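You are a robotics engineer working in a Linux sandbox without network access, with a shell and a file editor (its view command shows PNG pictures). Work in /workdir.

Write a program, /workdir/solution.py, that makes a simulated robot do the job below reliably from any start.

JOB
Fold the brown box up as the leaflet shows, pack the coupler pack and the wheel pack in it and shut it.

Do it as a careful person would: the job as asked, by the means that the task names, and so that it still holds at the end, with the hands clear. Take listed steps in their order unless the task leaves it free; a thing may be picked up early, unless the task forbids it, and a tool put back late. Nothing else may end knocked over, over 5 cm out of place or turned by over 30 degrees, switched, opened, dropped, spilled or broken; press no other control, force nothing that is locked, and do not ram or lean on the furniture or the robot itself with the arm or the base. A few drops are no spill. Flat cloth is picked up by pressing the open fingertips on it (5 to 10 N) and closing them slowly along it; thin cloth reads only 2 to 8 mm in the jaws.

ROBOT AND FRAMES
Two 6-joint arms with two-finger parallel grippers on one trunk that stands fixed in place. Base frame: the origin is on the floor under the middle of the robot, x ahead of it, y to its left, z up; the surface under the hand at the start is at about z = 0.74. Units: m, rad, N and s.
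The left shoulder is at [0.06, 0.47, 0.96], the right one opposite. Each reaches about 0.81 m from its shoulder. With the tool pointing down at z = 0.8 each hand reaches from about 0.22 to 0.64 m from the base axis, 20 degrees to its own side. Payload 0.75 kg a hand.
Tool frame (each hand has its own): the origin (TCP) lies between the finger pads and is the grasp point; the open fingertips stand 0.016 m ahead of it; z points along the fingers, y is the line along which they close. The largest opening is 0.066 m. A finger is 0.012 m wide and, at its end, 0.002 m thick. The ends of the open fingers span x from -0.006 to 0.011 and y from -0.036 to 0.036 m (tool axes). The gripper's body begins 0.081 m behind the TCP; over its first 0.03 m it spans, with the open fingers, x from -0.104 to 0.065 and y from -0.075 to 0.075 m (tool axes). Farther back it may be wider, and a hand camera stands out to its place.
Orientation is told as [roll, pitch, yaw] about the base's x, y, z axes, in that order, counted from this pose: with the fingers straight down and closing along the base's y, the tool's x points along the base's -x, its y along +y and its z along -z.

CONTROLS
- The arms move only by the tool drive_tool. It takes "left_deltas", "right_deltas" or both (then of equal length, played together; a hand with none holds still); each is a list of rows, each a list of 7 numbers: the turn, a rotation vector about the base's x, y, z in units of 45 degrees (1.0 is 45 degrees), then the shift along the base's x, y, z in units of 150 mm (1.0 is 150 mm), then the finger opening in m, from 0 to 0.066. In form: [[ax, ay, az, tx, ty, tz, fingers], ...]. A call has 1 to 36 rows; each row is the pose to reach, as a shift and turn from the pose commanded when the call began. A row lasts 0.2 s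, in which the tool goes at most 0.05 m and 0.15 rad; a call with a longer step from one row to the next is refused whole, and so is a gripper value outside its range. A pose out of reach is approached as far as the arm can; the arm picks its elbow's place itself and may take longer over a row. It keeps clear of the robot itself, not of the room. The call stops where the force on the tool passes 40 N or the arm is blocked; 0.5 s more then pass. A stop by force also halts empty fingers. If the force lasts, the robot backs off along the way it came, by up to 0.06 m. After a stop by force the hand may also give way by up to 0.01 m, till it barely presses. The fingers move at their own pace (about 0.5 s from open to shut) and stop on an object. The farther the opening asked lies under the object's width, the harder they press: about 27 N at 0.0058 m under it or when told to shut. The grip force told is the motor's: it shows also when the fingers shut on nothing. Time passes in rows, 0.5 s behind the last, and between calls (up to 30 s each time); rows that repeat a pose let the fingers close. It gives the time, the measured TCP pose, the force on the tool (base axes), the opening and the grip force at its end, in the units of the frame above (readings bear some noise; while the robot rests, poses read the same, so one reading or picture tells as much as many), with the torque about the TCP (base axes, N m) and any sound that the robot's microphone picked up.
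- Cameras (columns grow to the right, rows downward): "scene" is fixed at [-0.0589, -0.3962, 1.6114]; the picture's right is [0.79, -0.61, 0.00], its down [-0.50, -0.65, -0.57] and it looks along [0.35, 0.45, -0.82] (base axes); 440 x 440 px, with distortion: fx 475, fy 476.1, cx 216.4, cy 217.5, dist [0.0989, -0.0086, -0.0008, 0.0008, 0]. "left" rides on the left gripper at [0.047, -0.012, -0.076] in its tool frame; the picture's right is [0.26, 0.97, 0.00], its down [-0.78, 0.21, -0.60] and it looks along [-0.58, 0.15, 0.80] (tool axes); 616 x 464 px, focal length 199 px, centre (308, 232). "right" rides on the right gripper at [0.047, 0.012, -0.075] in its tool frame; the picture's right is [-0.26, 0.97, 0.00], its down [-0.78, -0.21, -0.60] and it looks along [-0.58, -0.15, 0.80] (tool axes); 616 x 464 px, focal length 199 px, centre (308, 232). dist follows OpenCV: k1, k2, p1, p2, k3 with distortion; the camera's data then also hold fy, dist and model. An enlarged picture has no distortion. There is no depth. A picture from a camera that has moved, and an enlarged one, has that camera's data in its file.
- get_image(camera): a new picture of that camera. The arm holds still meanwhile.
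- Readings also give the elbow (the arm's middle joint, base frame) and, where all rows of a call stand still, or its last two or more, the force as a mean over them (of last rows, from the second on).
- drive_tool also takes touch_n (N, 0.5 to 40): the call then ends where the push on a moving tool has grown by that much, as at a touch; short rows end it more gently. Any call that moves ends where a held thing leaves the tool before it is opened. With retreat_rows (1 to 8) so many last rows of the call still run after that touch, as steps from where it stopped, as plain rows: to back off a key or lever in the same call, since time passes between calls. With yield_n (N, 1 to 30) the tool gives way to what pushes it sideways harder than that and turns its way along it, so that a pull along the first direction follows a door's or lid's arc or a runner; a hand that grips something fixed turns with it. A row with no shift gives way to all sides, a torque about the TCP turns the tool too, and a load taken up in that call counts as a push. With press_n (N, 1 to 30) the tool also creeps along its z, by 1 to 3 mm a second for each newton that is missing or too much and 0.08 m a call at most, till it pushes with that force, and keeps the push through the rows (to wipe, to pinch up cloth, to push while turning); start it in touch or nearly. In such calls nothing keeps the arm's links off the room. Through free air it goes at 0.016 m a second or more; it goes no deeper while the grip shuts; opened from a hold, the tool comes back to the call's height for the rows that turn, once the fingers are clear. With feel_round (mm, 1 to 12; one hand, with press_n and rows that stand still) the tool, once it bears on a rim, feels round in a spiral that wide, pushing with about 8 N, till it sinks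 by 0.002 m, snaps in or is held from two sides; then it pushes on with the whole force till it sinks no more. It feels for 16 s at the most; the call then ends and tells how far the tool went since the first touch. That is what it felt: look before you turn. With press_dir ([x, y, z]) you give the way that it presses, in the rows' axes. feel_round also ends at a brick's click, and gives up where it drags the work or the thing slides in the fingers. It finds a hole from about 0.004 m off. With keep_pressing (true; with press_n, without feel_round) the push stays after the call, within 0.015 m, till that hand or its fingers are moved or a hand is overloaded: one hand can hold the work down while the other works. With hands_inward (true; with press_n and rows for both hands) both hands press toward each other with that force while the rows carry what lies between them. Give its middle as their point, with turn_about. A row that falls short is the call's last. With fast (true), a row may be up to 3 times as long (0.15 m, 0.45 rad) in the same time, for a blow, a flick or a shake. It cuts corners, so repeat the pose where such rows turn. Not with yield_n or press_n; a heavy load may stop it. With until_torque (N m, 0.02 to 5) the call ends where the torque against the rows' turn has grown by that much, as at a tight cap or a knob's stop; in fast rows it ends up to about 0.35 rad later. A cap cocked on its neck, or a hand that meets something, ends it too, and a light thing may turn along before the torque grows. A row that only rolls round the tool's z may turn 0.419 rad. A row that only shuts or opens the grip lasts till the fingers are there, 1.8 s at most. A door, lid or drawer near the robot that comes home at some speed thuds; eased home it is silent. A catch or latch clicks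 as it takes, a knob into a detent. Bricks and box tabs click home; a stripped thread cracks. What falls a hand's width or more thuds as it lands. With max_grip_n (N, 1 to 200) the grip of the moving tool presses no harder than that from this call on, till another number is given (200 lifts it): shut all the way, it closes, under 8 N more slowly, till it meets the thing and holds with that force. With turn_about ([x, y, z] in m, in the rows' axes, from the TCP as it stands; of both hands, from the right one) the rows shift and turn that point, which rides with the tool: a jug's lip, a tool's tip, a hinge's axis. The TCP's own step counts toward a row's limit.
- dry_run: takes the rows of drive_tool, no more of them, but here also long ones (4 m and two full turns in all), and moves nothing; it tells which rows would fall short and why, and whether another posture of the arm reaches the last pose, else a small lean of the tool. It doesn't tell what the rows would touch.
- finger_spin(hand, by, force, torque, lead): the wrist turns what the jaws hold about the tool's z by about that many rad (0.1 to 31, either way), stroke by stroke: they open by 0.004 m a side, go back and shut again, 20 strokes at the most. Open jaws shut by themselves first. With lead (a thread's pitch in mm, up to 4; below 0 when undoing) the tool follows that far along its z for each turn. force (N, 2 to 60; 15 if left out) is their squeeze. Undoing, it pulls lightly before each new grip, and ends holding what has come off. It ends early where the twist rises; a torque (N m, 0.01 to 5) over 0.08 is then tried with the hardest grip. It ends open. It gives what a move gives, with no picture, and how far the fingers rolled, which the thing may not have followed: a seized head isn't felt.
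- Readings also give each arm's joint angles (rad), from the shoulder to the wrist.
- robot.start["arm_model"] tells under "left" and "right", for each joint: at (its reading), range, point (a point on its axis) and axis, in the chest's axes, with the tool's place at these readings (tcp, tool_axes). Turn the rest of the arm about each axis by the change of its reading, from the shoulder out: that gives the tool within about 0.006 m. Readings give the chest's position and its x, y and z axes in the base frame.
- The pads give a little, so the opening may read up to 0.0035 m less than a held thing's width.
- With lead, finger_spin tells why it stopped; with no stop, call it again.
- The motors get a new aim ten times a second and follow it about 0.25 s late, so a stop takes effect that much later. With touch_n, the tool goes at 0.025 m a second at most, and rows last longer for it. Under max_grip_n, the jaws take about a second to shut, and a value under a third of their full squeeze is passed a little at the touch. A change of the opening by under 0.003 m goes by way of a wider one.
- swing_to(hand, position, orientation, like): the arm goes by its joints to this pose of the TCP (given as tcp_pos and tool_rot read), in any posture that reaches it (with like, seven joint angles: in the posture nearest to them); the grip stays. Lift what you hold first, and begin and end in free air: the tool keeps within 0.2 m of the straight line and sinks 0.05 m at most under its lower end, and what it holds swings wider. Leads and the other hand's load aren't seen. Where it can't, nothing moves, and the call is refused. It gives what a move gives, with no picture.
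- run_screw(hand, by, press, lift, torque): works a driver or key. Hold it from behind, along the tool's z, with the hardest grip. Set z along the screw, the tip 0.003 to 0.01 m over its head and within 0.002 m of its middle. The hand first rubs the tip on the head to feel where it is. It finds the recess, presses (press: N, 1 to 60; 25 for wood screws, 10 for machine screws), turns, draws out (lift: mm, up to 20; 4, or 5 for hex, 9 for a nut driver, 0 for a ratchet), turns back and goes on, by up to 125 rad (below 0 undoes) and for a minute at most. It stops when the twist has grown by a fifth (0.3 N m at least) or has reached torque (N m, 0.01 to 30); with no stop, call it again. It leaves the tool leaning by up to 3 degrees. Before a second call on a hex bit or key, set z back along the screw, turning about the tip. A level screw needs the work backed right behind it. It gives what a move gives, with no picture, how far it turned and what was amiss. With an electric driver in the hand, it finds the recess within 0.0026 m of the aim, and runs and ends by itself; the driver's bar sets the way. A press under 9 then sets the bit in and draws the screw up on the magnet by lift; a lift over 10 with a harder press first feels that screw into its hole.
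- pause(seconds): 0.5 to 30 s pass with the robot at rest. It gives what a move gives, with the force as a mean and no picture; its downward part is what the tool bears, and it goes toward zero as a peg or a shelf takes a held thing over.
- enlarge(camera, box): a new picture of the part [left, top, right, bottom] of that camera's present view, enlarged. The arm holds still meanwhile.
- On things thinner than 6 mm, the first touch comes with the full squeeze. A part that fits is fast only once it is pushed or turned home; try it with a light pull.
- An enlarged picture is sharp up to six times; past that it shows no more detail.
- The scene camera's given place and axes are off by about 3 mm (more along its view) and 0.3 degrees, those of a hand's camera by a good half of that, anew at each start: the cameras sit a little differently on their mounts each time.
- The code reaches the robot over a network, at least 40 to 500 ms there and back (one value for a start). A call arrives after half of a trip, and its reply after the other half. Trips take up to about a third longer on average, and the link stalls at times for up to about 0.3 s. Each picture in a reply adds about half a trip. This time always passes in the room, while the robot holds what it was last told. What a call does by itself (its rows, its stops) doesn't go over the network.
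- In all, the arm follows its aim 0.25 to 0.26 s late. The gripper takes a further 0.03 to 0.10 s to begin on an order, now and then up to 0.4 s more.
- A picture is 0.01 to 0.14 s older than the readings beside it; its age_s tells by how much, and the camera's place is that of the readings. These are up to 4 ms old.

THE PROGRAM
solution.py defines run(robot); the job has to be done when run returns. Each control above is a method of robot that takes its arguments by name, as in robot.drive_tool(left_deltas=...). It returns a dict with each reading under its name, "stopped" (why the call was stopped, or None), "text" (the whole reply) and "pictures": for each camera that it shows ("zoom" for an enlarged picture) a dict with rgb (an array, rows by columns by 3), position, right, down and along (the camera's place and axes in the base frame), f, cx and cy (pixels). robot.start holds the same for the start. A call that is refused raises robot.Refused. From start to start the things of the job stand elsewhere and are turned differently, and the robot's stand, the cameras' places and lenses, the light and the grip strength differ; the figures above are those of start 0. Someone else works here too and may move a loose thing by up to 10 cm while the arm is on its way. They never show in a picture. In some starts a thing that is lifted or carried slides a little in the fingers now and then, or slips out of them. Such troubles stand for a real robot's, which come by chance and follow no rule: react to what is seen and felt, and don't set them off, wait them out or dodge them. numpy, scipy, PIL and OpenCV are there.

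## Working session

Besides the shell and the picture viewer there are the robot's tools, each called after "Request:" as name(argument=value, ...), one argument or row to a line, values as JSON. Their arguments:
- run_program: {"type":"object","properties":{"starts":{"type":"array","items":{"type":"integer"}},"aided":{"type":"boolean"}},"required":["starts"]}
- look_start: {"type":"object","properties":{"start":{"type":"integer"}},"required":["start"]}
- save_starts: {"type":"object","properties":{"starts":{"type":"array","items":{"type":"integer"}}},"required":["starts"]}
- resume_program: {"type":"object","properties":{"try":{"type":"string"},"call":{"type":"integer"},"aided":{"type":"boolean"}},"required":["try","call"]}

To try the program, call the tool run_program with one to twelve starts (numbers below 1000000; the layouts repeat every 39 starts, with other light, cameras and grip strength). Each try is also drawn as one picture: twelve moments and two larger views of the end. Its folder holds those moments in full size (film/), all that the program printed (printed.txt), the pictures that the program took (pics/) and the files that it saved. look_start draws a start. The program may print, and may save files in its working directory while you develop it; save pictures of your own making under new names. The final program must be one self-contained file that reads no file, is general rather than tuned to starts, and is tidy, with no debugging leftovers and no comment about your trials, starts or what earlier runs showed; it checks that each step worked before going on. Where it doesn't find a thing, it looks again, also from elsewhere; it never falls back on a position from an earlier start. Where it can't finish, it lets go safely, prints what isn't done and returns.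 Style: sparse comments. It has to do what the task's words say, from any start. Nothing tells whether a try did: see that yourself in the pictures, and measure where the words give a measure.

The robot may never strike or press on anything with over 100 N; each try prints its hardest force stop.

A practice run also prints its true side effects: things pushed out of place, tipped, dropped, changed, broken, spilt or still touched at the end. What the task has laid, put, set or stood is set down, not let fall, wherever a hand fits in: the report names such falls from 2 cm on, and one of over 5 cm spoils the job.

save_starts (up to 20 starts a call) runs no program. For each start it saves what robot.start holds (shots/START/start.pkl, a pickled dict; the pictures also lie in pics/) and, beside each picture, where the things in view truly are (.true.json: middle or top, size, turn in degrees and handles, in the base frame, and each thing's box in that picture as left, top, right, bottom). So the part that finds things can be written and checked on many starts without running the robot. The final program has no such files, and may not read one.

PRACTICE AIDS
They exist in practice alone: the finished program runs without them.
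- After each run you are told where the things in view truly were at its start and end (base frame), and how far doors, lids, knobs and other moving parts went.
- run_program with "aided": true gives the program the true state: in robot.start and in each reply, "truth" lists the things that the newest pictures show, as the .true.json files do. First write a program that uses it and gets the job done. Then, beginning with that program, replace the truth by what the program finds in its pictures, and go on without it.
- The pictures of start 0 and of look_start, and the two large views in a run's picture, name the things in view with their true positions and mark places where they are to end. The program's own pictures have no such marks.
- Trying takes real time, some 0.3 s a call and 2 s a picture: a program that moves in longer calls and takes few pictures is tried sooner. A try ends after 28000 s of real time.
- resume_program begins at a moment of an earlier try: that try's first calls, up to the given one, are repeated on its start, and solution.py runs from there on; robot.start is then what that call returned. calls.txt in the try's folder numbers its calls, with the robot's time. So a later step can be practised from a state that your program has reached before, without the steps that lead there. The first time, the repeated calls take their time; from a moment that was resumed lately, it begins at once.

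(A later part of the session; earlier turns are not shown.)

```bash
cd /workdir && cat dev/arm.py dev/box.py
```

```text
import re
from contextlib import suppress
from itertools import product

import cv2
import numpy as np
from scipy.optimize import least_squares
from scipy.spatial.transform import Rotation

SIDES = ('left', 'right')
SIGN = {'left': 1.0, 'right': -1.0}
X, Y, Z = np.eye(3)
DOWN = np.diag([-1.0, 1.0, -1.0])
MM = 1e-3
OPEN = 0.066
rad, deg, norm = np.radians, np.degrees, np.linalg.norm

AXES = (Z, Y, Y, Z, Y, Z)
LINKS = np.array([[0, 0, 0], [0.0595, 0, 0.3], [0, 0, 0.2], [0, 0, 0.1], [0, 0, 0.1048], [0, 0, 0.095]])
UPPER, FORE, HAND, KINK = np.hypot(0.0595, 0.3), 0.3, 0.1998, np.arctan2(0.0595, 0.3)
LOW = np.array([-3.0, -1.75, 0.52, -3.0, -1.78, -3.0])
HIGH = np.array([3.0, 1.2, 2.95, 3.0, 2.15, 3.0])
TIP = np.array([0.004, 0, 0.016])
SAG = np.array([0, 3.95, 2.5, 5.0, 10.0, 0]) * 1e-3
STICK = np.array([3.0, 7.0, 4.0, 4.5, 4.5, 3.0]) * 1e-3
STICK_LOAD = np.array([0, 1.9, 1.6, 0, 3.5, 0]) * 1e-3
SOFT = np.array([6.0, 3.8, 4.4, 25.0, 25.0, 25.0]) * 1e-3

OFFSET, FLEX, SHIFT, SQUINT = slice(0, 6), slice(6, 12), slice(12, 15), slice(15, 18)
NOMINAL = np.eye(18)[8] * 0.004
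SPREAD = np.array([15, 10, 15, 50, 35, 50, 1, 1, 2, 4, 3, 1, 5, 5, 2, 3, 3, 3]) * 1e-3


class Trouble(Exception):
    pass


def turn(axis, a):
    x, y, z = axis
    K = np.array([[0, -z, y], [z, 0, -x], [-y, x, 0]])
    return np.eye(3) + np.sin(a) * K + (1 - np.cos(a)) * K @ K


def exp(v):
    a = norm(v)
    return turn(np.asarray(v) / a, a) if a > 1e-12 else np.eye(3)


def log(R):
    return Rotation.from_matrix(R).as_rotvec()


def wrap(a):
    return (a + np.pi) % (2 * np.pi) - np.pi


def aim(heading, lean, roll=0.0):
    """Tool axes for fingers leaning from straight down toward a heading; degrees."""
    return turn(Z, rad(heading)) @ turn(Y, rad(-lean)) @ turn(Z, rad(roll)) @ DOWN


def shoulder(side):
    return np.array([0.06, 0.47 * SIGN[side], 0.96])


def chain(side, q):
    p, R, points, axes = shoulder(side), np.eye(3), [], []
    for axis, a, link in zip(AXES, q, LINKS):
        points.append(p)
        axes.append(R @ axis)
        R = R @ turn(axis, a)
        p = p + R @ link
    return p, R, np.array(points), np.array(axes)


def gravity(side, q):
    _, R, P, A = chain(side, q)
    mass = np.array([0, 0.8, 0.32, 0.41, 0.12, 0.65])
    at = np.array([P[0], (P[1] + 2 * P[2]) / 3, (P[2] + P[3]) / 2, (P[3] + P[4]) / 2, (P[4] + P[5]) / 2, P[5] - 0.01 * R[:, 0]])
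    lever = np.cumsum((mass[:, None] * at)[::-1], 0)[::-1] - np.cumsum(mass[::-1])[::-1, None] * P
    return 9.81 * (A[:, 1] * lever[:, 0] - A[:, 0] * lever[:, 1])


def postures(side, p, R):
    w = p - HAND * R[:, 2] - shoulder(side)
    c = (w @ w - UPPER ** 2 - FORE ** 2) / (2 * UPPER * FORE)
    if abs(c) > 1:
        return []
    bend = np.arccos(c)
    waist = np.arctan2(w[1], w[0])
    lift = np.arctan2(np.hypot(w[0], w[1]), w[2]) - np.arctan2(FORE * np.sin(bend), UPPER + FORE * c)
    M = (turn(Z, waist) @ turn(Y, lift + bend)).T @ R
    a, b, c = np.arctan2(M[1, 2], M[0, 2]), np.arccos(np.clip(M[2, 2], -1, 1)), np.arctan2(M[2, 1], -M[2, 0])
    both = [np.array([waist, lift - KINK, bend + KINK, *w]) for w in ((a, b, c), (wrap(a + np.pi), -b, wrap(c + np.pi)))]
    return [q for q in both if np.all(q > LOW) and np.all(q < HIGH)]


class Arm:
    """One arm: its calibration, what it was last told, and the rows queued for it."""

    def __init__(self, side, reply):
        self.side = side
        self.model, self.mount = NOMINAL, np.zeros(3)
        self.read(reply)
        self.rest()
        self.told, self.way = (self.q, OPEN), np.zeros(6)
        self.forget()

    def rest(self):
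        """At the start and after a stop, the command is the one that keeps the arm where it is."""
        self.sent = chain(self.side, self.q - 0.8 * SAG * gravity(self.side, self.q))[:2]

    def forget(self):
        self.told = self.goal, self.grip = self.q, self.told[1]
        self.rows, self.force = [], np.zeros(3)

    def read(self, reply):
        m = -SIGN[self.side]
        self.q = np.delete(reply[self.side + '_joint angles'], 2) * [m, 1, 1, m, 1, m]
        self.width = reply[self.side + '_width']
        self.felt = np.array(reply[self.side + '_wrist_force'])

    def unread(self, q):
        return self.model[OFFSET] + self.model[FLEX] * gravity(self.side, q)

    def pose(self, q=None):
        """True place of the point between the fingertips, and the tool's axes."""
        q = self.q if q is None else q
        p, R = chain(self.side, q + self.unread(q))[:2]
        return p + self.model[SHIFT] + R @ TIP, R

    def trim(self):
        """After a free move: what is left over shows how far the command is from where it was thought."""
        (p, R), (p0, R0) = chain(self.side, self.q)[:2], chain(self.side, self.goal)[:2]
        share = 0.5 if norm(p - p0) < 0.008 else 1.0
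        self.sent = self.sent[0] + share * (p - p0), exp(share * log(R @ R0.T)) @ self.sent[1]

    def options(self, p, R):
        return [q - self.unread(q) for q in postures(self.side, p - R @ TIP - self.model[SHIFT], R)]

    def solve(self, p, R, bend=0):
        found = [q for q in self.options(p, R) if q[4] * bend >= 0]
        if not found:
            raise Trouble(f'the {self.side} hand cannot reach {np.round(p, 3)}')
        return min(found, key=lambda q: norm(q - self.goal))

    def add(self, q):
        self.rows.append((q, self.grip, self.force))
        self.goal = q

    def hold(self, n=1, grip=None, force=None):
        self.grip = self.grip if grip is None else grip
        self.force = self.force if force is None else np.array(force, float)
        for _ in range(n):
            self.add(self.goal)
        return self

    def line(self, p, R, step):
        p0, R0 = self.pose(self.goal)
        spin = np.zeros(3) if R is None else log(R @ R0.T)
        n = int(max(norm(p - p0) / step, norm(spin) / 0.12)) + 1
        for t in np.arange(1, n + 1) / n:
            self.add(self.solve(p0 + (p - p0) * t, exp(spin * t) @ R0))
        return self

    def swing(self, p, R):
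        q0, q1 = self.goal, self.solve(p, R, 1)
        n = int(np.max(abs(q1 - q0) / [0.07, 0.07, 0.09, 0.2, 0.12, 0.25])) + 1
        for t in np.arange(1, n + 1) / n:
            self.add(q0 + (q1 - q0) * t)
        return self

    def orders(self):
        """Poses to command for the queued rows, led by the joints' sag and friction."""
        out, last = [], self.told[0]
        for q, grip, force in self.rows:
            self.way = np.clip(self.way + (q - last) / 0.002, -1, 1)
            last = q
            g = gravity(self.side, q)
            p, R, P, A = chain(self.side, q)
            push = SOFT * (np.cross(A, p + R @ TIP - P) @ force)
            out.append((*chain(self.side, q - SAG * g + self.way * (STICK + STICK_LOAD * abs(g)) + push)[:2], grip))
        self.rows = []
        return out


def in_short_steps(last, rows):
    out = []
    for row in rows:
        moves = [(new[0] - old[0], log(new[1] @ old[1].T)) for new, old in zip(row, last)]
        n = int(max(max(norm(d) / 0.049, norm(w) / 0.148) for d, w in moves)) + 1
        for t in np.arange(1, n + 1) / n:
            out.append([(old[0] + d * t, exp(w * t) @ old[1], new[2]) for (d, w), old, new in zip(moves, last, row)])
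        last = row
    return out


class Rig:
    def __init__(self, robot):
        self.robot = robot
        self.arms = [Arm(s, robot.start) for s in SIDES]
        self.clicks = 0

    def call(self, name, **args):
        reply = getattr(self.robot, name)(**args)
        self.clicks += reply['text'].count('click')
        if 'left_tcp_pos' in reply:
            for arm in self.arms:
                arm.read(reply)
        return reply

    def sync(self):
        n = max(len(arm.rows) for arm in self.arms)
        for arm in self.arms:
            arm.hold(n - len(arm.rows))

    def go(self):
        """Play the queued rows of both arms; False if the robot stopped them. Card that leaves loose jaws is no reason to stop."""
        self.sync()
        rows, slips = list(zip(*[arm.orders() for arm in self.arms])), 0
        while rows:
            rows, args = in_short_steps([arm.sent for arm in self.arms], rows), {}
            for arm, part in zip(self.arms, zip(*rows[:36])):
                p0, R0 = arm.sent
                args[arm.side + '_deltas'] = [np.r_[log(R @ R0.T) / rad(45), (p - p0) / 0.15, grip].tolist() for p, R, grip in part]
                arm.sent, arm.told = part[-1][:2], (arm.goal, part[-1][2])
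            reply, played = self.call('drive_tool', **args), 36
            if reply['stopped'] or 'out of reach' in reply['text']:
                for arm in self.arms:
                    arm.rest()
                slip, slips = re.search(r'row (\d+).*left the tool', reply['text']), slips + 1
                if not slip or slips > 5 or any(arm.grip == 0 for arm in self.arms):
                    for arm in self.arms:
                        arm.forget()
                    return False
                played = int(slip[1]) - 1
            rows = rows[played:]
        return True


TABLE = 0.74
SIDE_U, EAR_V, FRONT_V, BACK_V, LID_V, WING_U, FLAP_V = 96.6, 65.7, -69.2, 69.1, 120.1, 92.0, 248.1


def both_halves(half):
    return half + [(-u, v) for u, v in half[::-1]]


def cut_blank():
    """name: (parent, point on the crease, outward direction, outline); mm, v toward the lid."""
    panels = {
        'floor': (None, (0, BACK_V), (0, -1), both_halves([(SIDE_U, FRONT_V), (SIDE_U, BACK_V)])),
        'front': ('floor', (0, FRONT_V), (0, -1), both_halves([(97.5, -120.2), (97.5, FRONT_V)])),
        'top': ('front', (0, -120.2), (0, -1), both_halves([(93.2, -126.9), (93.5, -120.2)])),
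        'inner': ('top', (0, -126.9), (0, -1),
                  both_halves([(37, -174), (37, -177), (70, -177), (70, -174), (91, -174), (93.2, -126.9)])),
        'back': (None, (0, BACK_V), (0, 1), both_halves([(96.3, BACK_V), (96.3, LID_V)])),
        'lid': ('back', (0, LID_V), (0, 1), both_halves([(WING_U, LID_V), (WING_U, FLAP_V)])),
        'flap': ('lid', (0, FLAP_V), (0, 1), both_halves([(86.5, FLAP_V), (75, 290)])),
    }
    for s, name in ((1, 'far'), (-1, 'near')):
        def flip(points, e=1):
            return [(s * u, e * v) for u, v in points][::s * e]
        panels[name + ' side'] = ('floor', (s * SIDE_U, 0), (s, 0),
                                  flip([(SIDE_U, -EAR_V), (146.8, -EAR_V), (146.8, EAR_V), (SIDE_U, EAR_V)]))
        for e, end in ((-1, ' front ear'), (1, ' back ear')):
            panels[name + end] = (name + ' side', (0, e * EAR_V), (0, e),
                                  flip([(99.5, EAR_V), (145, EAR_V), (145, 104), (135.5, 124), (99.5, 124)], e))
        panels[name + ' wing'] = ('lid', (s * WING_U, 0), (s, 0),
                                  flip([(WING_U, 127), (104, 131), (118, 144), (134.5, 173), (134.5, 224), (WING_U, 241)]))
    return panels


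PANELS = cut_blank()
CORNERS = [np.array([(*p, z) for p in panel[3] for z in (0, 3)]) * MM for panel in PANELS.values()]
FLANK = {1: 'far', -1: 'near'}


class Box:
    """Where the box lies and how far each crease is bent. Its u axis always points away from the robot."""

    def __init__(self, x, y, yaw, mirror):
        self.place, self.mirror = np.array([x, y, yaw], float), mirror
        self.angle = dict.fromkeys(PANELS, 0.0)

    def axes(self):
        return turn(Z, self.place[2]) * [1, self.mirror, 1]

    def world(self, p):
        return np.asarray(p) * MM @ self.axes().T + [*self.place[:2], TABLE]

    def local(self, p):
        return (np.asarray(p) - [*self.place[:2], TABLE]) @ self.axes() / MM

    def tool(self, R):
        return self.axes() @ R * [1, self.mirror, 1]

    def frames(self, bent=()):
        out, angle = {None: (np.eye(3), np.zeros(3))}, {**self.angle, **dict(bent)}
        for name, (parent, at, way, _) in PANELS.items():
            R0, t0 = out[parent]
            R, at = turn((way[1], -way[0], 0), rad(angle[name])), np.array([*at, 1.5])
            out[name] = R0 @ R, t0 + R0 @ (at - R @ at)
        return out

    def placed(self):
        R, t = zip(*list(self.frames().values())[1:])
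        return self.axes() @ R, self.world(t)

    def slabs(self):
        return [corners @ R.T + t for corners, R, t in zip(CORNERS, *self.placed())]

    def moved(self, place, bent=()):
        box = Box(*place, self.mirror)
        box.angle = {**self.angle, **dict(bent)}
        return box

    def top(self):
        return (max(slab[:, 2].max() for slab in self.slabs()) - TABLE) / MM

    def clasp(self, name, spot, heading, roll, bent=()):
        """The pose of a hand that has a panel between its jaws; spot and heading as on the flat blank."""
        R, t = self.frames(bent)[name]
        return R @ [*spot, 1.5] + t, R @ aim(heading, 90, roll)


class Hand:
    """An arm steered in the box's frame, in mm."""

    def __init__(self, arm, box):
        self.arm, self.box = arm, box

    def pose(self, planned=False):
        p, R = self.arm.pose(self.arm.goal if planned else None)
        return self.box.local(p), self.box.axes().T @ R * [1, self.box.mirror, 1]

    def error(self):
        return self.pose()[0] - self.pose(True)[0]

    def follows(self, path):
        """Whether the arm can pass through these poses without changing posture."""
        try:
            q = np.array([self.arm.solve(self.box.world(p), self.box.tool(R), 1) for p, R in path])
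        except Trouble:
            return False
        return np.all(abs(np.diff(q, axis=0)) < 3) and np.all(abs(q[:, 5]) < 2.85)

    def hold(self, n=1, grip=None, force=None):
        self.arm.hold(n, grip if grip is None else min(grip * MM, OPEN), force if force is None else self.box.axes() @ force)
        return self

    def line(self, p, R=None, step=20, grip=None, force=None):
        self.hold(0, grip, force)
        self.arm.line(self.box.world(p), R if R is None else self.box.tool(R), step * MM)
        return self

    def shift(self, by, **how):
        return self.line(self.pose(True)[0] + by, **how)

    def trace(self, path, **how):
        for p, R in path:
            self.line(p, R, **how)
        return self

    def back(self, by):
        return self.shift(-by * self.pose(True)[1][:, 2])

    def rise(self, z=85):
        p = self.hold(0, force=(0, 0, 0)).pose(True)[0]
        with suppress(Trouble):
            if p[2] < z - 3:
                self.line([p[0], p[1], z])
        return self

    def over(self, p, R, grip=None, z=85):
        """Travel above the work to a point over p."""
        self.rise(z).hold(0, grip)
        self.arm.swing(self.box.world([p[0], p[1], max(z, p[2])]), self.box.tool(R))
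        return self

    def press(self, p, R, force=18, grip=0):
        p = np.array(p, float)
        return self.over(p, R, grip).line(p + 10 * Z).line(p, step=4).hold(1, force=-force * Z)

    def landed(self):
        """Take the place at which the fingers came to rest as the planned one; tells the difference."""
        by = self.error()
        self.arm.goal = self.arm.solve(self.arm.pose()[0], self.arm.pose(self.arm.goal)[1])
        self.arm.told = self.arm.goal, self.arm.grip
        return by
```

```bash
cd /workdir && cat dev/eye.py
```

```text
def sample_blank():
    """Points along all panel edges with their directions, and a map of the flat blank with one panel number per mm."""
    rim, label = [], np.full((520, 320), -1, np.int16)
    for k, (_, _, _, outline) in enumerate(PANELS.values()):
        outline = np.array(outline, float)
        cv2.fillPoly(label, [np.int32(np.round(outline + LABEL_ORIGIN))], k)
        sense = np.sign(cv2.contourArea(np.float32(outline), True))
        for a, b in zip(outline, np.roll(outline, -1, 0)):
            n = int(norm(b - a) / 6)
            rim += [(k, *(a + (b - a) * (i + 0.5) / n), 1.5, *(sense * (b - a) / norm(b - a)), 0) for i in range(n) if n > 1]
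    rim = np.array(rim)
    return rim[:, 0].astype(int), rim[:, 1:4], rim[:, 4:], label


def carried_by(name):
    return [NAMES.index(name)] + [k for child in NAMES if PANELS[child][0] == name for k in carried_by(child)]


NAMES, LABEL_ORIGIN = list(PANELS), np.array([160, 200])
RIM_PANEL, RIM_POINT, RIM_ALONG, LABEL = sample_blank()
CELL = 0.005
CUBOID = np.array(list(product((-0.5, 0.5), repeat=3))) * [75, 50, 17]
COMPASS = np.array([turn(Z, a)[:2, 0] for a in rad(np.arange(0, 360, 15))]).T
GROUND = np.dstack([*np.meshgrid(np.arange(0.05, 0.85, CELL), np.arange(-0.7, 0.7, CELL)), np.full((280, 160), TABLE)])
PLAY = np.array([0.6e-3] * 3 + [3e-3] * 3)
FINGERTIPS = {'left': [((243, 172), (0.85, -0.53), (8.4, -33.3, 12)), ((378, 208), (-0.55, -0.83), (7.8, 32.6, 12))],
              'right': [((373, 172), (-0.85, -0.53), (7.5, 34.0, 12)), ((238, 208), (0.55, -0.83), (6.7, -33.0, 12))]}


def unit(v):
    return v / norm(v, axis=-1, keepdims=True)


def dot(a, b):
    return np.sum(a * b, -1)


def ramp(x, low, high):
    return np.clip((x - low) / (high - low), 0, 1)


def read(image, pixels):
    pixels = np.float32(pixels)
    return cv2.remap(image, pixels.reshape(len(pixels), -1, 2), None, cv2.INTER_LINEAR).reshape(pixels.shape[:-1] + image.shape[2:])


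class View:
    """A picture, its camera's place and colour maps; `card` is 1 on card, -1 off it and 0 where it is too dark to tell."""

    def __init__(self, picture, arm=None):
        self.rgb, self.f, self.centre = picture['rgb'], picture['f'], np.array([picture['cx'], picture['cy']]) - 0.5
        if 'dist' in picture:
            lens, ideal = [np.array([[self.f, 0, self.centre[0]], [0, f, self.centre[1]], [0, 0, 1]]) for f in (picture['fy'], self.f)]
            self.rgb = cv2.undistort(self.rgb, lens, np.array(picture['dist'], float), None, ideal)
        self.given = np.array(picture['position']), exp(log(np.c_[picture['right'], picture['down'], picture['along']]))
        self.arm, self.play = arm, np.zeros(6)
        if arm:
            self.q = arm.q
            p, R = chain(arm.side, arm.q)[:2]
            self.given = R.T @ (self.given[0] - p), R.T @ self.given[1]
        self.seat()
        rgb = cv2.GaussianBlur(np.float32(self.rgb), (0, 0), 0.8) + 1
        r, g, b = cv2.split(rgb)
        grey = rgb[(g > 70) & (g < 245) & (r < 1.35 * b)]
        cast = np.median(grey / grey[:, 1:2], 0) if len(grey) else np.ones(3, np.float32)
        unclipped = np.maximum(r, g * (1 + 0.14 * ramp(r, 240, 254)))
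        self.light, self.brown = np.maximum(r, g), unclipped - 1.22 * cast[0] / cast[2] * b
        self.card = ramp(self.brown, 6, 16) * (g > 0.42 * r) - ramp(self.brown, 0, -10) * ramp(g, 50, 75)
        r, g, b = cv2.split(rgb / cast)
        self.packs = {'wheel pack': ramp(r - 1.2 * g, 10, 25) * (abs(g - b) < 0.25 * (r - b)),
                      'coupler pack': ramp(np.minimum(g, b) - 1.1 * r, 6, 16) * (b < 1.5 * g)}

    def seat(self):
        eye, axes = self.given
        if self.arm:
            p, R = self.arm.pose(self.q)
            eye, axes = p + R @ (eye + self.arm.mount - TIP), R @ exp(self.arm.model[SQUINT]) @ axes
        self.eye, self.axes = eye + self.play[:3], exp(self.play[3:]) @ axes

    def skip_floor(self, edge):
        """Short of the table's edge, brown may as well be the floor."""
        normal = np.cross(Y, [edge, 0, TABLE] - self.eye) @ self.axes
        rows, columns = np.indices(self.card.shape) - self.centre[::-1, None, None]
        self.card[columns * normal[0] + rows * normal[1] + self.f * normal[2] > 0] = 0

    def lever(self):
        """How the camera shifts and turns with each number of the arm's model."""
        _, R, P, A = chain(self.arm.side, self.q)
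        joints = np.c_[np.cross(A, self.eye - P), A].T
        return np.c_[joints, joints * gravity(self.arm.side, self.q), np.eye(6, 3), np.eye(6, 3, -3) @ R]

    def project(self, points):
        d = (points - self.eye) @ self.axes
        return np.where(d[..., 2:] > 0.01, self.f * d[..., :2] / np.maximum(d[..., 2:], 0.01) + self.centre, -999)

    def ray(self, pixels):
        return unit((pixels - self.centre) @ self.axes[:, :2].T + self.f * self.axes[:, 2])

    def shadow(self, points, z=TABLE):
        """Where the lines of sight through these points meet a level plane."""
        return self.eye + (points - self.eye) * (z - self.eye[2]) / np.minimum(points[..., 2:] - self.eye[2], -0.01)


def measure_mount(views):
    """How far a hand's camera sits from its given place, from where it sees the open fingertips."""
    light, H, b = np.max([view.light for view in views], 0), 0, 0
    for at, way, tip in FINGERTIPS[views[0].arm.side]:
        patch = cv2.resize(cv2.getRectSubPix(light, (40, 40), at), None, fx=4, fy=4, interpolation=cv2.INTER_CUBIC)
        dark = (np.argwhere(patch < np.mean(np.percentile(patch, [5, 70])))[:, ::-1] - 79.5) / 4
        pixel = at + dark[dark @ way > np.max(dark @ way) - 7].mean(0)
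        for view in views:
            ray = view.given[1] @ view.axes.T @ view.ray(pixel)
            across = np.eye(3) - np.outer(ray, ray)
            H, b = H + across, b + across @ (np.array(tip) * MM - view.given[0])
    return np.linalg.solve(H, b)


def fill(shape, polygons):
    mask = np.zeros(shape, np.uint8)
    for polygon in polygons:
        cv2.fillConvexPoly(mask, cv2.convexHull(np.int32(np.clip(polygon, -9999, 9999) * 16)), 1, cv2.LINE_8, 4)
    return mask


def search(views, box, yaws, within=9.0):
    """The place on the table at which the box's outline explains the views best, and its score."""
    maps = [read(view.card, view.project(GROUND)) for view in views]
    near, best = norm(GROUND[..., :2] - box.place[:2], axis=-1) < within, (-np.inf, box.place)
    for yaw in yaws:
        slabs, score = box.moved([*box.place[:2], yaw]).slabs(), 0
        for view, seen in zip(views, maps):
            mask = fill((161, 161), [(view.shadow(slab)[:, :2] - box.place[:2]) / CELL + 80 for slab in slabs])
            score += cv2.filter2D(seen, -1, np.float32(2.0 * mask - cv2.dilate(mask, np.ones((11, 11)))), borderType=cv2.BORDER_CONSTANT)
        if score[near].max() > best[0]:
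            best = score[near].max(), np.r_[GROUND[near][score[near].argmax(), :2], yaw]
    return best


def outline(view, box):
    """Edge points in sight: panel, place, outward direction across the line of sight, and whether no card lies behind."""
    R, t = box.placed()
    along, face = np.einsum('nij,nj->ni', R[RIM_PANEL], RIM_ALONG), R[RIM_PANEL, :, 2]
    out = np.cross(along, face) * box.mirror
    points = np.einsum('nij,nj->ni', R[RIM_PANEL], RIM_POINT * MM) + t[RIM_PANEL]
    sight = points - view.eye
    points -= 1.5 * MM * face * np.sign(dot(out, sight) * dot(face, sight))[:, None]
    across = unit(np.cross(along, sight))
    across *= np.sign(dot(across, out))[:, None]
    rays, eye = (points + 4 * MM * across - view.eye) @ R, (view.eye - t)[:, None] @ R
    depth = (1.5 * MM - eye[..., 2]) / np.where(rays[..., 2] == 0, 1e-9, rays[..., 2])
    spot = np.int32(np.clip((eye + depth[..., None] * rays)[..., :2] / MM + LABEL_ORIGIN + 0.5, 0, [319, 519]))
    gap = (np.where(LABEL[spot[..., 1], spot[..., 0]] == np.arange(len(R))[:, None], depth, 99).min(0) - 1) * norm(sight, axis=1)
    keep = gap > 0.008
    return RIM_PANEL[keep], points[keep], across[keep], gap[keep] > 1


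def probes(view, points, across):
    """Pixels of edge points, the edges' outward normals in the picture, and pixels per metre along these."""
    pixels = view.project(points)
    normal = unit((across @ view.axes)[:, :2])
    return pixels, normal, np.maximum(dot(view.project(points + 1e-4 * across) - pixels, normal) / 1e-4, 1)


def gaps(view, box, reach):
    """How far the card's edges against the table lie outside the expected ones; nan where there is none within reach."""
    panel, points, across, free = outline(view, box)
    pixels, normal, scale = probes(view, points, across)
    steps = np.arange(-int(reach * 1600) - 8, int(reach * 1600) + 9) / 2
    lines = pixels[:, None] + normal[:, None] * steps[:, None]
    card, brown = read(view.card, lines), read(view.brown, lines)
    fall = brown[:, 5:-7] - brown[:, 7:-5]
    peak = (fall >= np.roll(fall, 1, 1)) & (fall > np.roll(fall, -1, 1)) & (card[:, :-12] > 0.3) & (card[:, 12:] < -0.3)
    peak[:, [0, -1]] = False
    k = np.argmax(peak * fall * np.exp(-(steps[6:-6] / steps[-1]) ** 2), 1)
    a, b, c = [fall[np.arange(len(k)), k + i] for i in (-1, 0, 1)]
    gap = np.where(peak.any(1), steps[k + 6] + 0.25 * (c - a) / np.maximum(2 * b - a - c, 1e-6), np.nan) / scale
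    middle = len(steps) // 2
    keep = free & (peak.any(1) | (abs(card[:, middle - 6] * card[:, middle + 6]) > 0.5))
    return panel[keep], points[keep], across[keep], gap[keep]


def wide_gaps(view, box, reach):
    """The same from a search over the table, for a camera that may be far off."""
    found = box.moved(search([view], box, box.place[2] + np.linspace(-2.4, 2.4, 13) * reach, reach)[1])
    panel, seen, across, _ = gaps(view, found, 15 * MM)
    points = box.world(found.local(seen))
    return panel, points, across, dot(seen - points, across)


def fit(views, box, names=(), reaches=(14, 9, 6, 4, 3, 3), arms=()):
    """Adjust the box's place, the named creases and the given arms' models to the edges."""
    spread = np.r_[0.02, 0.02, 0.1, [0.2] * len(names), np.tile(SPREAD, len(arms))]
    n, first = len(spread), 3 + len(names)
    for reach in np.array(reaches) * MM:
        H, b, parts = np.diag(spread ** -2.0), np.zeros(n), []
        b[first:] = np.ravel([(NOMINAL - arm.model) / SPREAD ** 2 for arm in arms])
        R, t = box.placed()
        for view in views:
            panel, points, across, gap = (gaps if reach < 0.03 else wide_gaps)(view, box, reach)
            J = np.zeros((len(gap), n + 6))
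            J[:, :2], J[:, 2] = across[:, :2], np.cross(points - box.world(0 * Z), across)[:, 2]
            for column, name in enumerate(names, 3):
                k, (_, at, way, _) = NAMES.index(name), PANELS[name]
                swing = np.cross(R[k] @ [way[1], -way[0], 0] * box.mirror, points - R[k] @ [*at, 1.5] * MM - t[k])
                J[:, column] = np.isin(panel, carried_by(name)) * dot(swing, across)
            J[:, n:] = -np.c_[across, np.cross(points - view.eye, across)]
            if view.arm in arms:
                column = first + len(SPREAD) * arms.index(view.arm)
                J[:, column:column + len(SPREAD)] = J[:, n:] @ view.lever()
            weight = np.nan_to_num(1 / (1 + (3 * gap / reach) ** 2)) / (1.5 * MM + reach / 10) ** 2
            A, g = J.T @ (J * weight[:, None]), J.T @ (weight * np.nan_to_num(gap))
            part = np.linalg.solve(A[n:, n:] + np.diag(PLAY ** -2.0), np.c_[A[n:, :n], g[n:] - view.play / PLAY ** 2])
            H += A[:n, :n] - A[:n, n:] @ part[:, :n]
            b += g[:n] - A[:n, n:] @ part[:, n]
            parts.append(part)
        step = np.linalg.solve(H, b)
        box.place = box.place + step[:3]
        for name, by in zip(names, step[3:]):
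            box.angle[name] += deg(by)
        for arm, by in zip(arms, step[first:].reshape(-1, len(SPREAD))):
            arm.model = arm.model + by
        for view, part in zip(views, parts):
            view.play = view.play + part[:, n] - part[:, :n] @ step
            view.seat()


def agreement(views, box):
    gap = np.concatenate([gaps(view, box, 3 * MM)[3] for view in views])
    return np.sum(abs(gap) < 2.5 * MM) / max(len(gap), 40)


def overlap(views, box):
    slabs = box.slabs()
    return sum(float(np.vdot(fill(view.card.shape, [view.project(slab) for slab in slabs]), view.card)) for view in views)


def find_blank(scene):
    found = [(*search([scene], Box(0.37, 0, 0, mirror), rad(np.arange(-60, 61, 2.5))), mirror) for mirror in (1, -1)]
    _, place, mirror = max(found, key=lambda one: one[0])
    box = Box(*place, mirror)
    fit([scene], box)
    return box


def track(views, box, names):
    """Bring the box's place and the named creases into line with the views; False if they do not show it."""
    for far_off in (False, True):
        guess = box.moved(search(views, box, box.place[2] + rad(np.arange(-44, 45, 4)), 0.15)[1] if far_off else box.place)
        for _ in range(2):
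            fit(views, guess, reaches=(14, 9, 6))
            for name in names:
                now = guess.angle[name]
                guess.angle[name] = max([now, *range(-40, 121, 4)],
                                        key=lambda a: overlap(views, guess.moved(guess.place, {name: a})) - 6 * abs(a - now))
        fit(views, guess, names)
        if agreement(views, guess) > 0.55:
            box.place = guess.place
            box.angle.update(guess.angle)
            return True
    return False


def find_pack(views, name, around=(0.4, 0), within=0.6):
    """Roughly where the views show most of a pack's colour; None if that is too little."""
    seen = sum(read(view.packs[name], view.project(GROUND + 0.005 * Z)) for view in views)
    seen = (cv2.GaussianBlur(seen, (0, 0), 4) - cv2.GaussianBlur(seen, (0, 0), 10)) * (norm(GROUND[..., :2] - around[:2], axis=-1) < within)
    return GROUND[np.unravel_index(seen.argmax(), seen.shape)] if seen.max() > 0.1 else None


def pack_extent(view, name, around):
    """How far the main patches of a pack's colour reach in each direction of the picture; None if too little shows."""
    patches = cv2.connectedComponents(cv2.medianBlur(np.uint8(view.packs[name] > 0.9), 3))[1]
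    pixels, patch = np.argwhere(patches)[:, ::-1], patches[patches > 0]
    near = norm(np.cross(view.ray(pixels), around - view.eye), axis=1) < 0.07
    if near.sum() > 150:
        size = np.bincount(patch, near)
        return (pixels[near & (size[patch] > 0.2 * size.max())] @ COMPASS).max(0)


def pack_gaps(view, extent, middle, axes):
    """By how many mm a pack in this pose would stand out beyond what is seen of it."""
    reach = (view.project(middle + CUBOID * MM @ axes.T) @ COMPASS).max(0)
    return (reach - extent) / view.f * ((middle - view.eye) @ view.axes[:, 2]) / MM


def measure_pack(views, name, rough):
    """Middle and axes of a pack, however it lies; None unless the views agree on them."""
    seen = [(view, pack_extent(view, name, rough)) for view in views]
    seen = [one for one in seen if one[1] is not None]

    def misfit(x):
        gap = np.concatenate([pack_gaps(*one, x[:3], exp(x[3:])) for one in seen]) / 2
        sunk = np.minimum((x[2] - TABLE) / MM + CUBOID @ exp(x[3:])[2], 0)
        return np.r_[np.sign(gap) * np.sqrt(np.where(gap > 0, np.log1p(gap ** 2), 2 * np.hypot(1, gap) - 2)), sunk]
    if len(seen) < 3:
        return None
    starts = [turn(Z, yaw) @ exp(tip) for yaw in rad([0, 45, 90, 135]) for tip in (0 * X, 1.5 * X, Y, -Y)]
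    best = min((least_squares(misfit, np.r_[rough + 0.015 * Z, log(R)], x_scale='jac', max_nfev=25) for R in starts), key=lambda one: one.cost)
    if np.mean(abs(best.fun) < 1.1) > 0.6:
        return best.x[:3], exp(best.x[3:])


def find_edge(views):
    """How far ahead the table begins."""
    card = np.array([read(view.card, view.project(GROUND[50:230])) for view in views])
    table = ((card < -0.5).sum(0) > (card > 0.5).sum(0) + 2).mean(0) > 0.2
    return max(GROUND[0, ~table & (GROUND[0, :, 0] < 0.34), 0], default=0)


def find_leaflet(views):
    """The two ends of the leaflet's foot: a straight line on the table behind which everything is brighter."""
    rise, best = 0, (-np.inf, None)
    for view in views:
        pixels = view.project(GROUND)
        light = np.where(read(view.card, pixels) < -0.5, np.log(read(view.light, pixels) + 1), np.nan)
        rise += np.nan_to_num(np.clip(np.gradient(light, axis=1), -0.08, 0.08))
    behind = (GROUND[..., 0] > 0.42) & (GROUND[..., 0] < 0.78) & (abs(GROUND[..., 1]) < 0.3)
    for yaw in rad(np.arange(-30, 31)):
        ends = np.outer([-0.21, 0.21], turn(Z, yaw)[:2, 1])
        score = cv2.filter2D(rise, -1, np.float32(fill((101, 101), [ends / CELL + 50])))[behind]
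        if score.max() > best[0]:
            best = score.max(), GROUND[behind][score.argmax(), :2] + ends
    return best[1]
```

```bash
cd /workdir && sed -n 1,345p dev/job.py
```

```text
SURVEY = [((0, -180, 260), 90, 12, 0), ((0, -140, 230), 0, 0, 0), ((-20, -120, 190), 165, 0, 0),
          ((-60, -160, 150), 120, -15, 0), ((50, -120, 110), 55, 20, 0), ((-30, -130, 110), 90, 35, -90)]
STRADDLE = ((39, 64, 30, 48, 0), (42, 48, 15, 48, 3), (39, 36, 5, 41, 6), (30, 17, 3, 31, 8), (26, 7, 2, 27, 4))
GLANCES = ((0, 0), (90, 20), (-90, 20), (0, 20), (45, 30), (-45, 30))
LID = ('back', 'lid', 'flap', 'far wing', 'near wing')
FLAT = 15
PACKS = ('wheel pack', 'coupler pack')


def tipped(R, out, angle):
    """Tool axes turned the way a panel that points along `out` turns as it folds."""
    return turn(np.cross(out, Z), rad(angle)) @ R


def polar(out, angle, r):
    return r * (out * np.cos(rad(angle)) + Z * np.sin(rad(angle)))


def ear(s, e):
    return FLANK[s] + (' front ear' if e < 0 else ' back ear')


def on_strip(front, over, r=47.1):
    """A point of the inner wall, from the foot of the front wall."""
    return polar(-Y, front, 51) + polar(-Y, front + over / 2, 6.7) + polar(-Y, front + over, r)


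def tilt(axes):
    return deg(np.arccos(min(abs(axes[2, 2]), 1)))


def levelling(axes):
    """The turn, of 35 degrees at most, that brings a pack nearest to lying flat."""
    return turn(unit(np.cross(axes[:, 2] * np.copysign(1, axes[2, 2]), Z) + 1e-9 * X), rad(min(tilt(axes), 35)))


def between(points, step):
    points = np.array(points, float)
    return np.vstack([np.linspace(a, b, int(np.max(abs(b - a)) / step) + 2)[1:] for a, b in zip(points, points[1:])])


class Job:
    def __init__(self, robot):
        self.rig = Rig(robot)
        self.take_sides(Box(0.36, 0, 0, 1))
        self.views, self.spots, self.edge, self.leaflet, self.finished = [], {}, None, None, set()

    def take_sides(self, box):
        self.box, self.angle = box, box.angle
        self.hands = self.rear, self.fore = [Hand(arm, box) for arm in self.rig.arms[::box.mirror]]

    def go(self):
        if not self.rig.go():
            raise Trouble('a hand was stopped on its way')

    def picture(self, arm=None):
        self.go()
        camera = arm.side if arm else 'scene'
        return View(self.rig.call('get_image', camera=camera)['pictures'][camera], arm)

    def view_from(self, poses):
        """A picture of each hand from each of these poses, which the left hand takes in mirror image."""
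        views, middle = [], np.clip(self.box.world(55 * Y)[1], -0.06, 0.06)
        for p, *how in poses:
            for arm in self.rig.arms:
                Hand(arm, Box(0.36, middle, 0, -SIGN[arm.side])).over(p, aim(*how), 66, z=max(self.box.top() + 30, 85))
            self.go()
            for arm in self.rig.arms:
                arm.trim()
                views.append(self.picture(arm))
        return views

    def stand_aside(self, arm):
        Hand(arm, Box(0.33, 0, 0, -SIGN[arm.side])).over((0, -400, 260), aim(70, 0), 66, z=200)

    def overview(self):
        for arm in self.rig.arms:
            self.stand_aside(arm)
        return self.picture()

    def survey(self):
        """Find the blank, and use its outline to calibrate both arms."""
        scene = View(self.rig.robot.start['pictures']['scene'])
        for _ in range(3):
            self.take_sides(find_blank(scene))
            self.views = self.view_from(SURVEY[::-1])
            for arm in self.rig.arms:
                arm.mount = measure_mount([view for view in self.views if view.arm is arm])
            fit(self.views, self.box, reaches=(90, 40, 20, 14, 9, 6, 4, 3, 3, 3), arms=self.rig.arms)
            if min(agreement([view], self.box) for view in self.views) > 0.4:
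                self.edge, self.leaflet = find_edge(self.views), find_leaflet(self.views)
                self.spots = {name: find_pack(self.views, name) for name in PACKS}
                return
            for arm in self.rig.arms:
                arm.model = NOMINAL
            scene = self.overview()
        raise Trouble('the blank was not found')

    def look(self, *names):
        """Measure where the box is and how far the named creases are bent; failing that, whether it has tipped."""
        self.views, self.angle['floor'] = [], 0
        for pose in SURVEY[:3]:
            self.views += self.view_from([pose])
            for view in self.views:
                view.skip_floor(self.edge + 0.01)
            if any(track(self.views, self.box, free) for free in (names, sorted({'floor', *LID, *names}))):
                return
        raise Trouble('the box was lost from sight')

    def let_go(self):
        """Break off whatever the hands were doing: set a held pack down, open, and back away."""
        for hand in self.hands:
            hand.arm.forget()
        for hand in self.hands:
            if hand.arm.grip == 0 and hand.arm.width > 0.04:
                with suppress(Trouble):
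                    hand.line([*hand.pose()[0][:2], 7], step=8)
                self.rig.go()
            hand.hold(2).hold(3, grip=hand.arm.width / MM + 18)
            with suppress(Trouble):
                hand.back(70)
            self.rig.go()
            hand.arm.trim()

    def achieve(self, what, done, act, names=(), tries=4):
        for attempt in range(tries):
            if done():
                return
            try:
                act(attempt)
                self.go()
            except Trouble as trouble:
                print(f'While trying to {what}: {trouble}.')
                self.let_go()
            self.look(*names)
        if not done():
            raise Trouble(f'could not {what}')

    def place_for(self, s):
        """Where the box should lie for work on its far side (1), its near side (-1) or the rest (0)."""
        m = self.box.mirror
        at_front, at_floor, at_lid = np.interp(m * np.array([-0.12, 0, 0.2]), self.leaflet[:, 1], self.leaflet[:, 0])
        if s > 0:
            return np.array([min(0.362, at_front - 0.19, at_floor - 0.19), -0.01 * m, 0])
        if s < 0:
            x = max(0.404, self.edge + 0.172)
            return np.array([x, -0.01 * m, m * np.clip((x + 0.14 - at_lid) / 0.19, 0, 0.2)])
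        return np.array([np.clip(min(at_floor, at_lid) - 0.18, 0.362, 0.368), -0.01 * m, -0.05 * m])

    def lies_at(self, place, within):
        return norm((self.box.place - place) * [1, 1, 0.12]) < within * MM

    def drag(self, place, holds):
        old = self.box.place
        for t in np.linspace(0, 1, int(norm((place - old) * [1, 1, 0.2]) / 0.008) + 2):
            self.box.place = old + (place - old) * t
            for hand, p, R in holds:
                hand.line(p, R)

    def slide(self, place):
        """Press on both ends of the blank and slide it over the table."""
        def act(_):
            holds = []
            for hand, v, heading in ((self.fore, -100, 90), (self.rear, 180, -90)):
                u = np.clip((0.36 - self.box.world(v * Y)[0]) / MM, -45, 45)
                holds.append((hand, (u, v, 5), aim(heading, 20)))
                hand.press(*holds[-1][1:], force=8)
            self.go()
            self.drag(place + np.clip(place - self.box.place, -0.004, 0.004), holds)
        self.achieve('slide the blank into reach', lambda: self.lies_at(place, 12), act, tries=6)

    def raise_side(self, s, push):
        """Press one fingertip on a side's free edge, carry it up and bend the side well past upright."""
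        out, hand, name = s * X, self.fore, FLANK[s] + ' side'
        angle, R = max(self.angle[name], 0), tipped(aim(90, 12 + 10 * s), out, -7)
        centre = np.array([s * SIDE_U, -20, 0]) - polar(out, -7, 33)
        under = np.clip(50 * np.sin(rad(angle)), 0, 11)

        def tip(a):
            return centre + (polar(out, a, 50.2) - np.interp(a, [50, 85], [under, 11]) * Z if a < 90 else polar(out, a, 39))
        self.rear.press((-s * 45, 35, 7), aim(-90, 30, 180), 20, grip=53 + 13 * s)
        self.go()
        start = tip(angle) + 8 * out
        hand.over(start, R, 66).line(start + 14 * Z).line(start + 2 * Z, step=4)
        if under < 10:
            hand.hold(1, force=-3 * Z)
            self.go()
            centre += hand.landed() * Z + 2 * Z
            hand.line(tip(angle), step=3, force=-2 * out - 2 * Z).hold(2, force=-5 * out - 2 * Z).hold(2, force=-push * out - 8 * Z)
            self.go()
            centre += hand.landed()
            for angle in np.linspace(angle, 30, 10)[1:]:
                hand.line(tip(angle), force=-push * out)
            self.peek(hand)
            if hand.error() @ out < -8:
                return
        for a in np.linspace(angle, 152, 15)[1:]:
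            hand.line(tip(a), force=polar(out, a + 90, 1 + a / 45) - np.interp(a, [30, 80], [push * (under < 10), 0]) * out)
        hand.hold(1, force=polar(out, 235, 9))
        self.peek(hand)
        if hand.error()[2] < 0:
            return
        self.rig.call('pause', seconds=10)
        hand.line(tip(110), force=(0, 0, 0)).line(tip(70)).rise()
        self.angle.update({name: 90, ear(s, -1): -22, ear(s, 1): -22})

    def fold_side(self, s):
        def act(attempt):
            self.slide(self.place_for(s))
            self.raise_side(s, (6.5, 6.5, 8, 5)[attempt % 4])
        name = FLANK[s] + ' side'
        self.achieve('fold up the ' + name, lambda: self.angle[name] > 80, act, [name, ear(s, -1), ear(s, 1)], tries=16)

    def take(self, name, p, R, thickness=(1, 5)):
        self.fore.over(p, R, 36).line(p)
        self.go()
        self.fore.hold(3, grip=0)
        self.pinched(self.fore, name, *thickness)

    def centre(self, place, closely):
        """Take the box by its near side and bring it to this place."""
        def act(_):
            p, R = (-SIDE_U, -10, 14), aim(90, 3)
            self.stand_aside(self.rear.arm)
            self.take('near side', p, R)
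            self.drag(place, [(self.fore, p, R)])
            self.go()
            self.fore.hold(2, grip=30).rise()
        limits = iter((8 if closely else 15, 15, 15, 20, 20))
        self.achieve('bring the box into reach', lambda: self.lies_at(place, next(limits)), act)

    def turn_ear(self, s, e):
        """Pinch an ear from above and bend it well inward, lifting it clear of the floor."""
        hand, name, end, height = self.fore if e < 0 else self.rear, ear(s, e), 147 + 4 * e, 26

        def at(a, lift=3):
            hinge = [s * SIDE_U, e * EAR_V, height + lift * np.sin(rad(a))]
            return hinge + turn(Z, rad(a * s * e)) @ Y * 34 * e, aim(heading + a * s * e, 0)
        for least, heading in product((-10, 10), (-90 * e, 90 * e)):
            sweep = np.linspace(max(self.angle[name], least), end, 17)
            if hand.follows(map(at, sweep)):
                break
        p, R = at(sweep[0], 0)
        now = at(self.angle[name], 0)[0] + 40 * np.cos(rad(self.angle[FLANK[s] + ' side'])) * s * X
        hand.over(now, R, 60).line(now).line(p)
        self.go()
        hand.hold(3, grip=0)
        self.pinched(hand, name, 1, 5)
        height, self.angle[name] = hand.pose()[0][2], 55
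        hand.trace(map(at, sweep))
        self.peek(hand)
        self.pinched(hand, name, 1, 5)
        self.rig.call('pause', seconds=6)
        hand.trace(map(at, np.linspace(end, 88, 7))).hold(2, grip=30).rise()
        self.angle[name] = 87

    def pinched(self, hand, name, thinnest, thickest):
        self.go()
        if not thinnest < hand.arm.width / MM < thickest:
            raise Trouble(f'the {name} is not between the fingers')

    def fold_ear(self, s, e):
        def act(attempt):
            self.centre(self.place_for(min(s, 0)), attempt > 0)
            other = self.rear if e < 0 else self.fore
            other.press((0, 190, 5) if e < 0 else (0, -150, 5), aim(90 * e, 30), 14, grip=66)
            self.go()
            self.turn_ear(s, e)
        name = ear(s, e)
        self.achieve('turn in the ' + name, lambda: self.angle[name] >= 70, act, [name, FLANK[s] + ' side'])

    def rock(self):
        """Hold the box by an ear and tip it over its front crease, so that the front wall stays a little raised."""
        hinge, p, R = FRONT_V * Y, np.array([64, -EAR_V - 2, 16]), aim(90, 0, -90)
        self.stand_aside(self.rear.arm)
        self.take('ear', p, R)
        path = [(hinge + tipped(p - hinge, Y, a), tipped(R, Y, a)) for a in np.linspace(0, 46, 10)]
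        self.fore.trace(path).hold(5)
        self.peek(self.fore)
        self.fore.trace(path[::-1])
        self.go()
        self.fore.hold(2, grip=30).rise()
        self.angle['front'] = 15

    def roll_front(self):
        """Raise the front wall with one finger, roll the inner wall over the ears and squeeze it in."""
        hand = self.fore
        now = np.array([self.angle['front'], self.angle['top'] + self.angle['inner']])

        def at(tip, lean, width=66):
            return FRONT_V * Y + tip + polar(-Y, -lean, width / 2), aim(90, lean, -90)

        def behind(front, over):
            if now[1] > 70:
                return at(polar(-Y, front - 2, 51) + polar(Y, min(30, 90 - front) - 90, 11), 30, -66)
            tip = on_strip(front, over, 36) - np.interp(front + over, [30, 90], [13, 0]) * Z
            return at(np.maximum(tip, [0, -200, 4]), np.interp(front + over, [50, 130], [0, 22]))
        self.rear.press((0, 44, 7), aim(-90, 34, 180), grip=20)
        self.go()
        p, R = behind(*now)
        hand.over(p - 32 * Y, R, 66, z=110).line(p - 32 * Y)
        for front, over in between([now, np.maximum(now, (50, 15)), np.maximum(now, (80, 50)), (92, 75), (92, 92)], 6):
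            hand.line(*behind(front, over), force=polar(-Y, max(front + over * (now[1] <= 70) + 70, 170), 2.5))
        self.peek(hand)
        self.angle.update(front=90, top=76, inner=103)
        for w, z, lean, width, push in STRADDLE[int(now[1] <= 70):]:
            hand.line(*at(w * Y + z * Z, lean, width), step=4, grip=width, force=-push * Z)
            self.peek(hand)
        self.rear.hold(1, force=-5 * Z)
        self.squeeze_front()

    def squeeze_front(self):
        """Pinch the double wall at its foot, then wipe down it with a loosening grip so that the tabs find their slots."""
        hand = self.fore
        for _ in range(4):
            gap = hand.arm.width / MM
            hand.hold(2, grip=max(gap, 24))
            for _ in range(2):
                hand.shift(min(5 - hand.pose()[0][2], 0) * Z)
                self.peek(hand)
            hand.shift((8 - gap) / 2 * Y, grip=0).hold(3)
            self.peek(hand)
            if hand.arm.width < 9.5 * MM:
                break
        self.pinched(hand, 'front wall', 6, 10)
        hand.landed()
        hand.hold(2, grip=7.5).shift(-3 * Z, step=2, force=-13 * Z).hold(2)
        self.peek(hand)
        hand.landed()
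        hand.hold(2, force=(0, 0, 0)).shift(4 * Z, grip=26).hold(1).rise(70)
        self.peek(hand)

    def seat_tabs(self):
        """Press on the ridge of the double wall over each tab. Until both have clicked, squeeze it and press again."""
        for again in range(3):
            if again:
                self.take('front wall', (0, FRONT_V + 5, 8), aim(90, 0, -90), (6, 18))
                self.squeeze_front()
            for u in (45, -45):
                self.fore.press((u, FRONT_V + 6, 58), aim(90, 0), 20, grip=40)
                self.peek(self.fore)
            if self.rig.clicks >= 2:
                break
```

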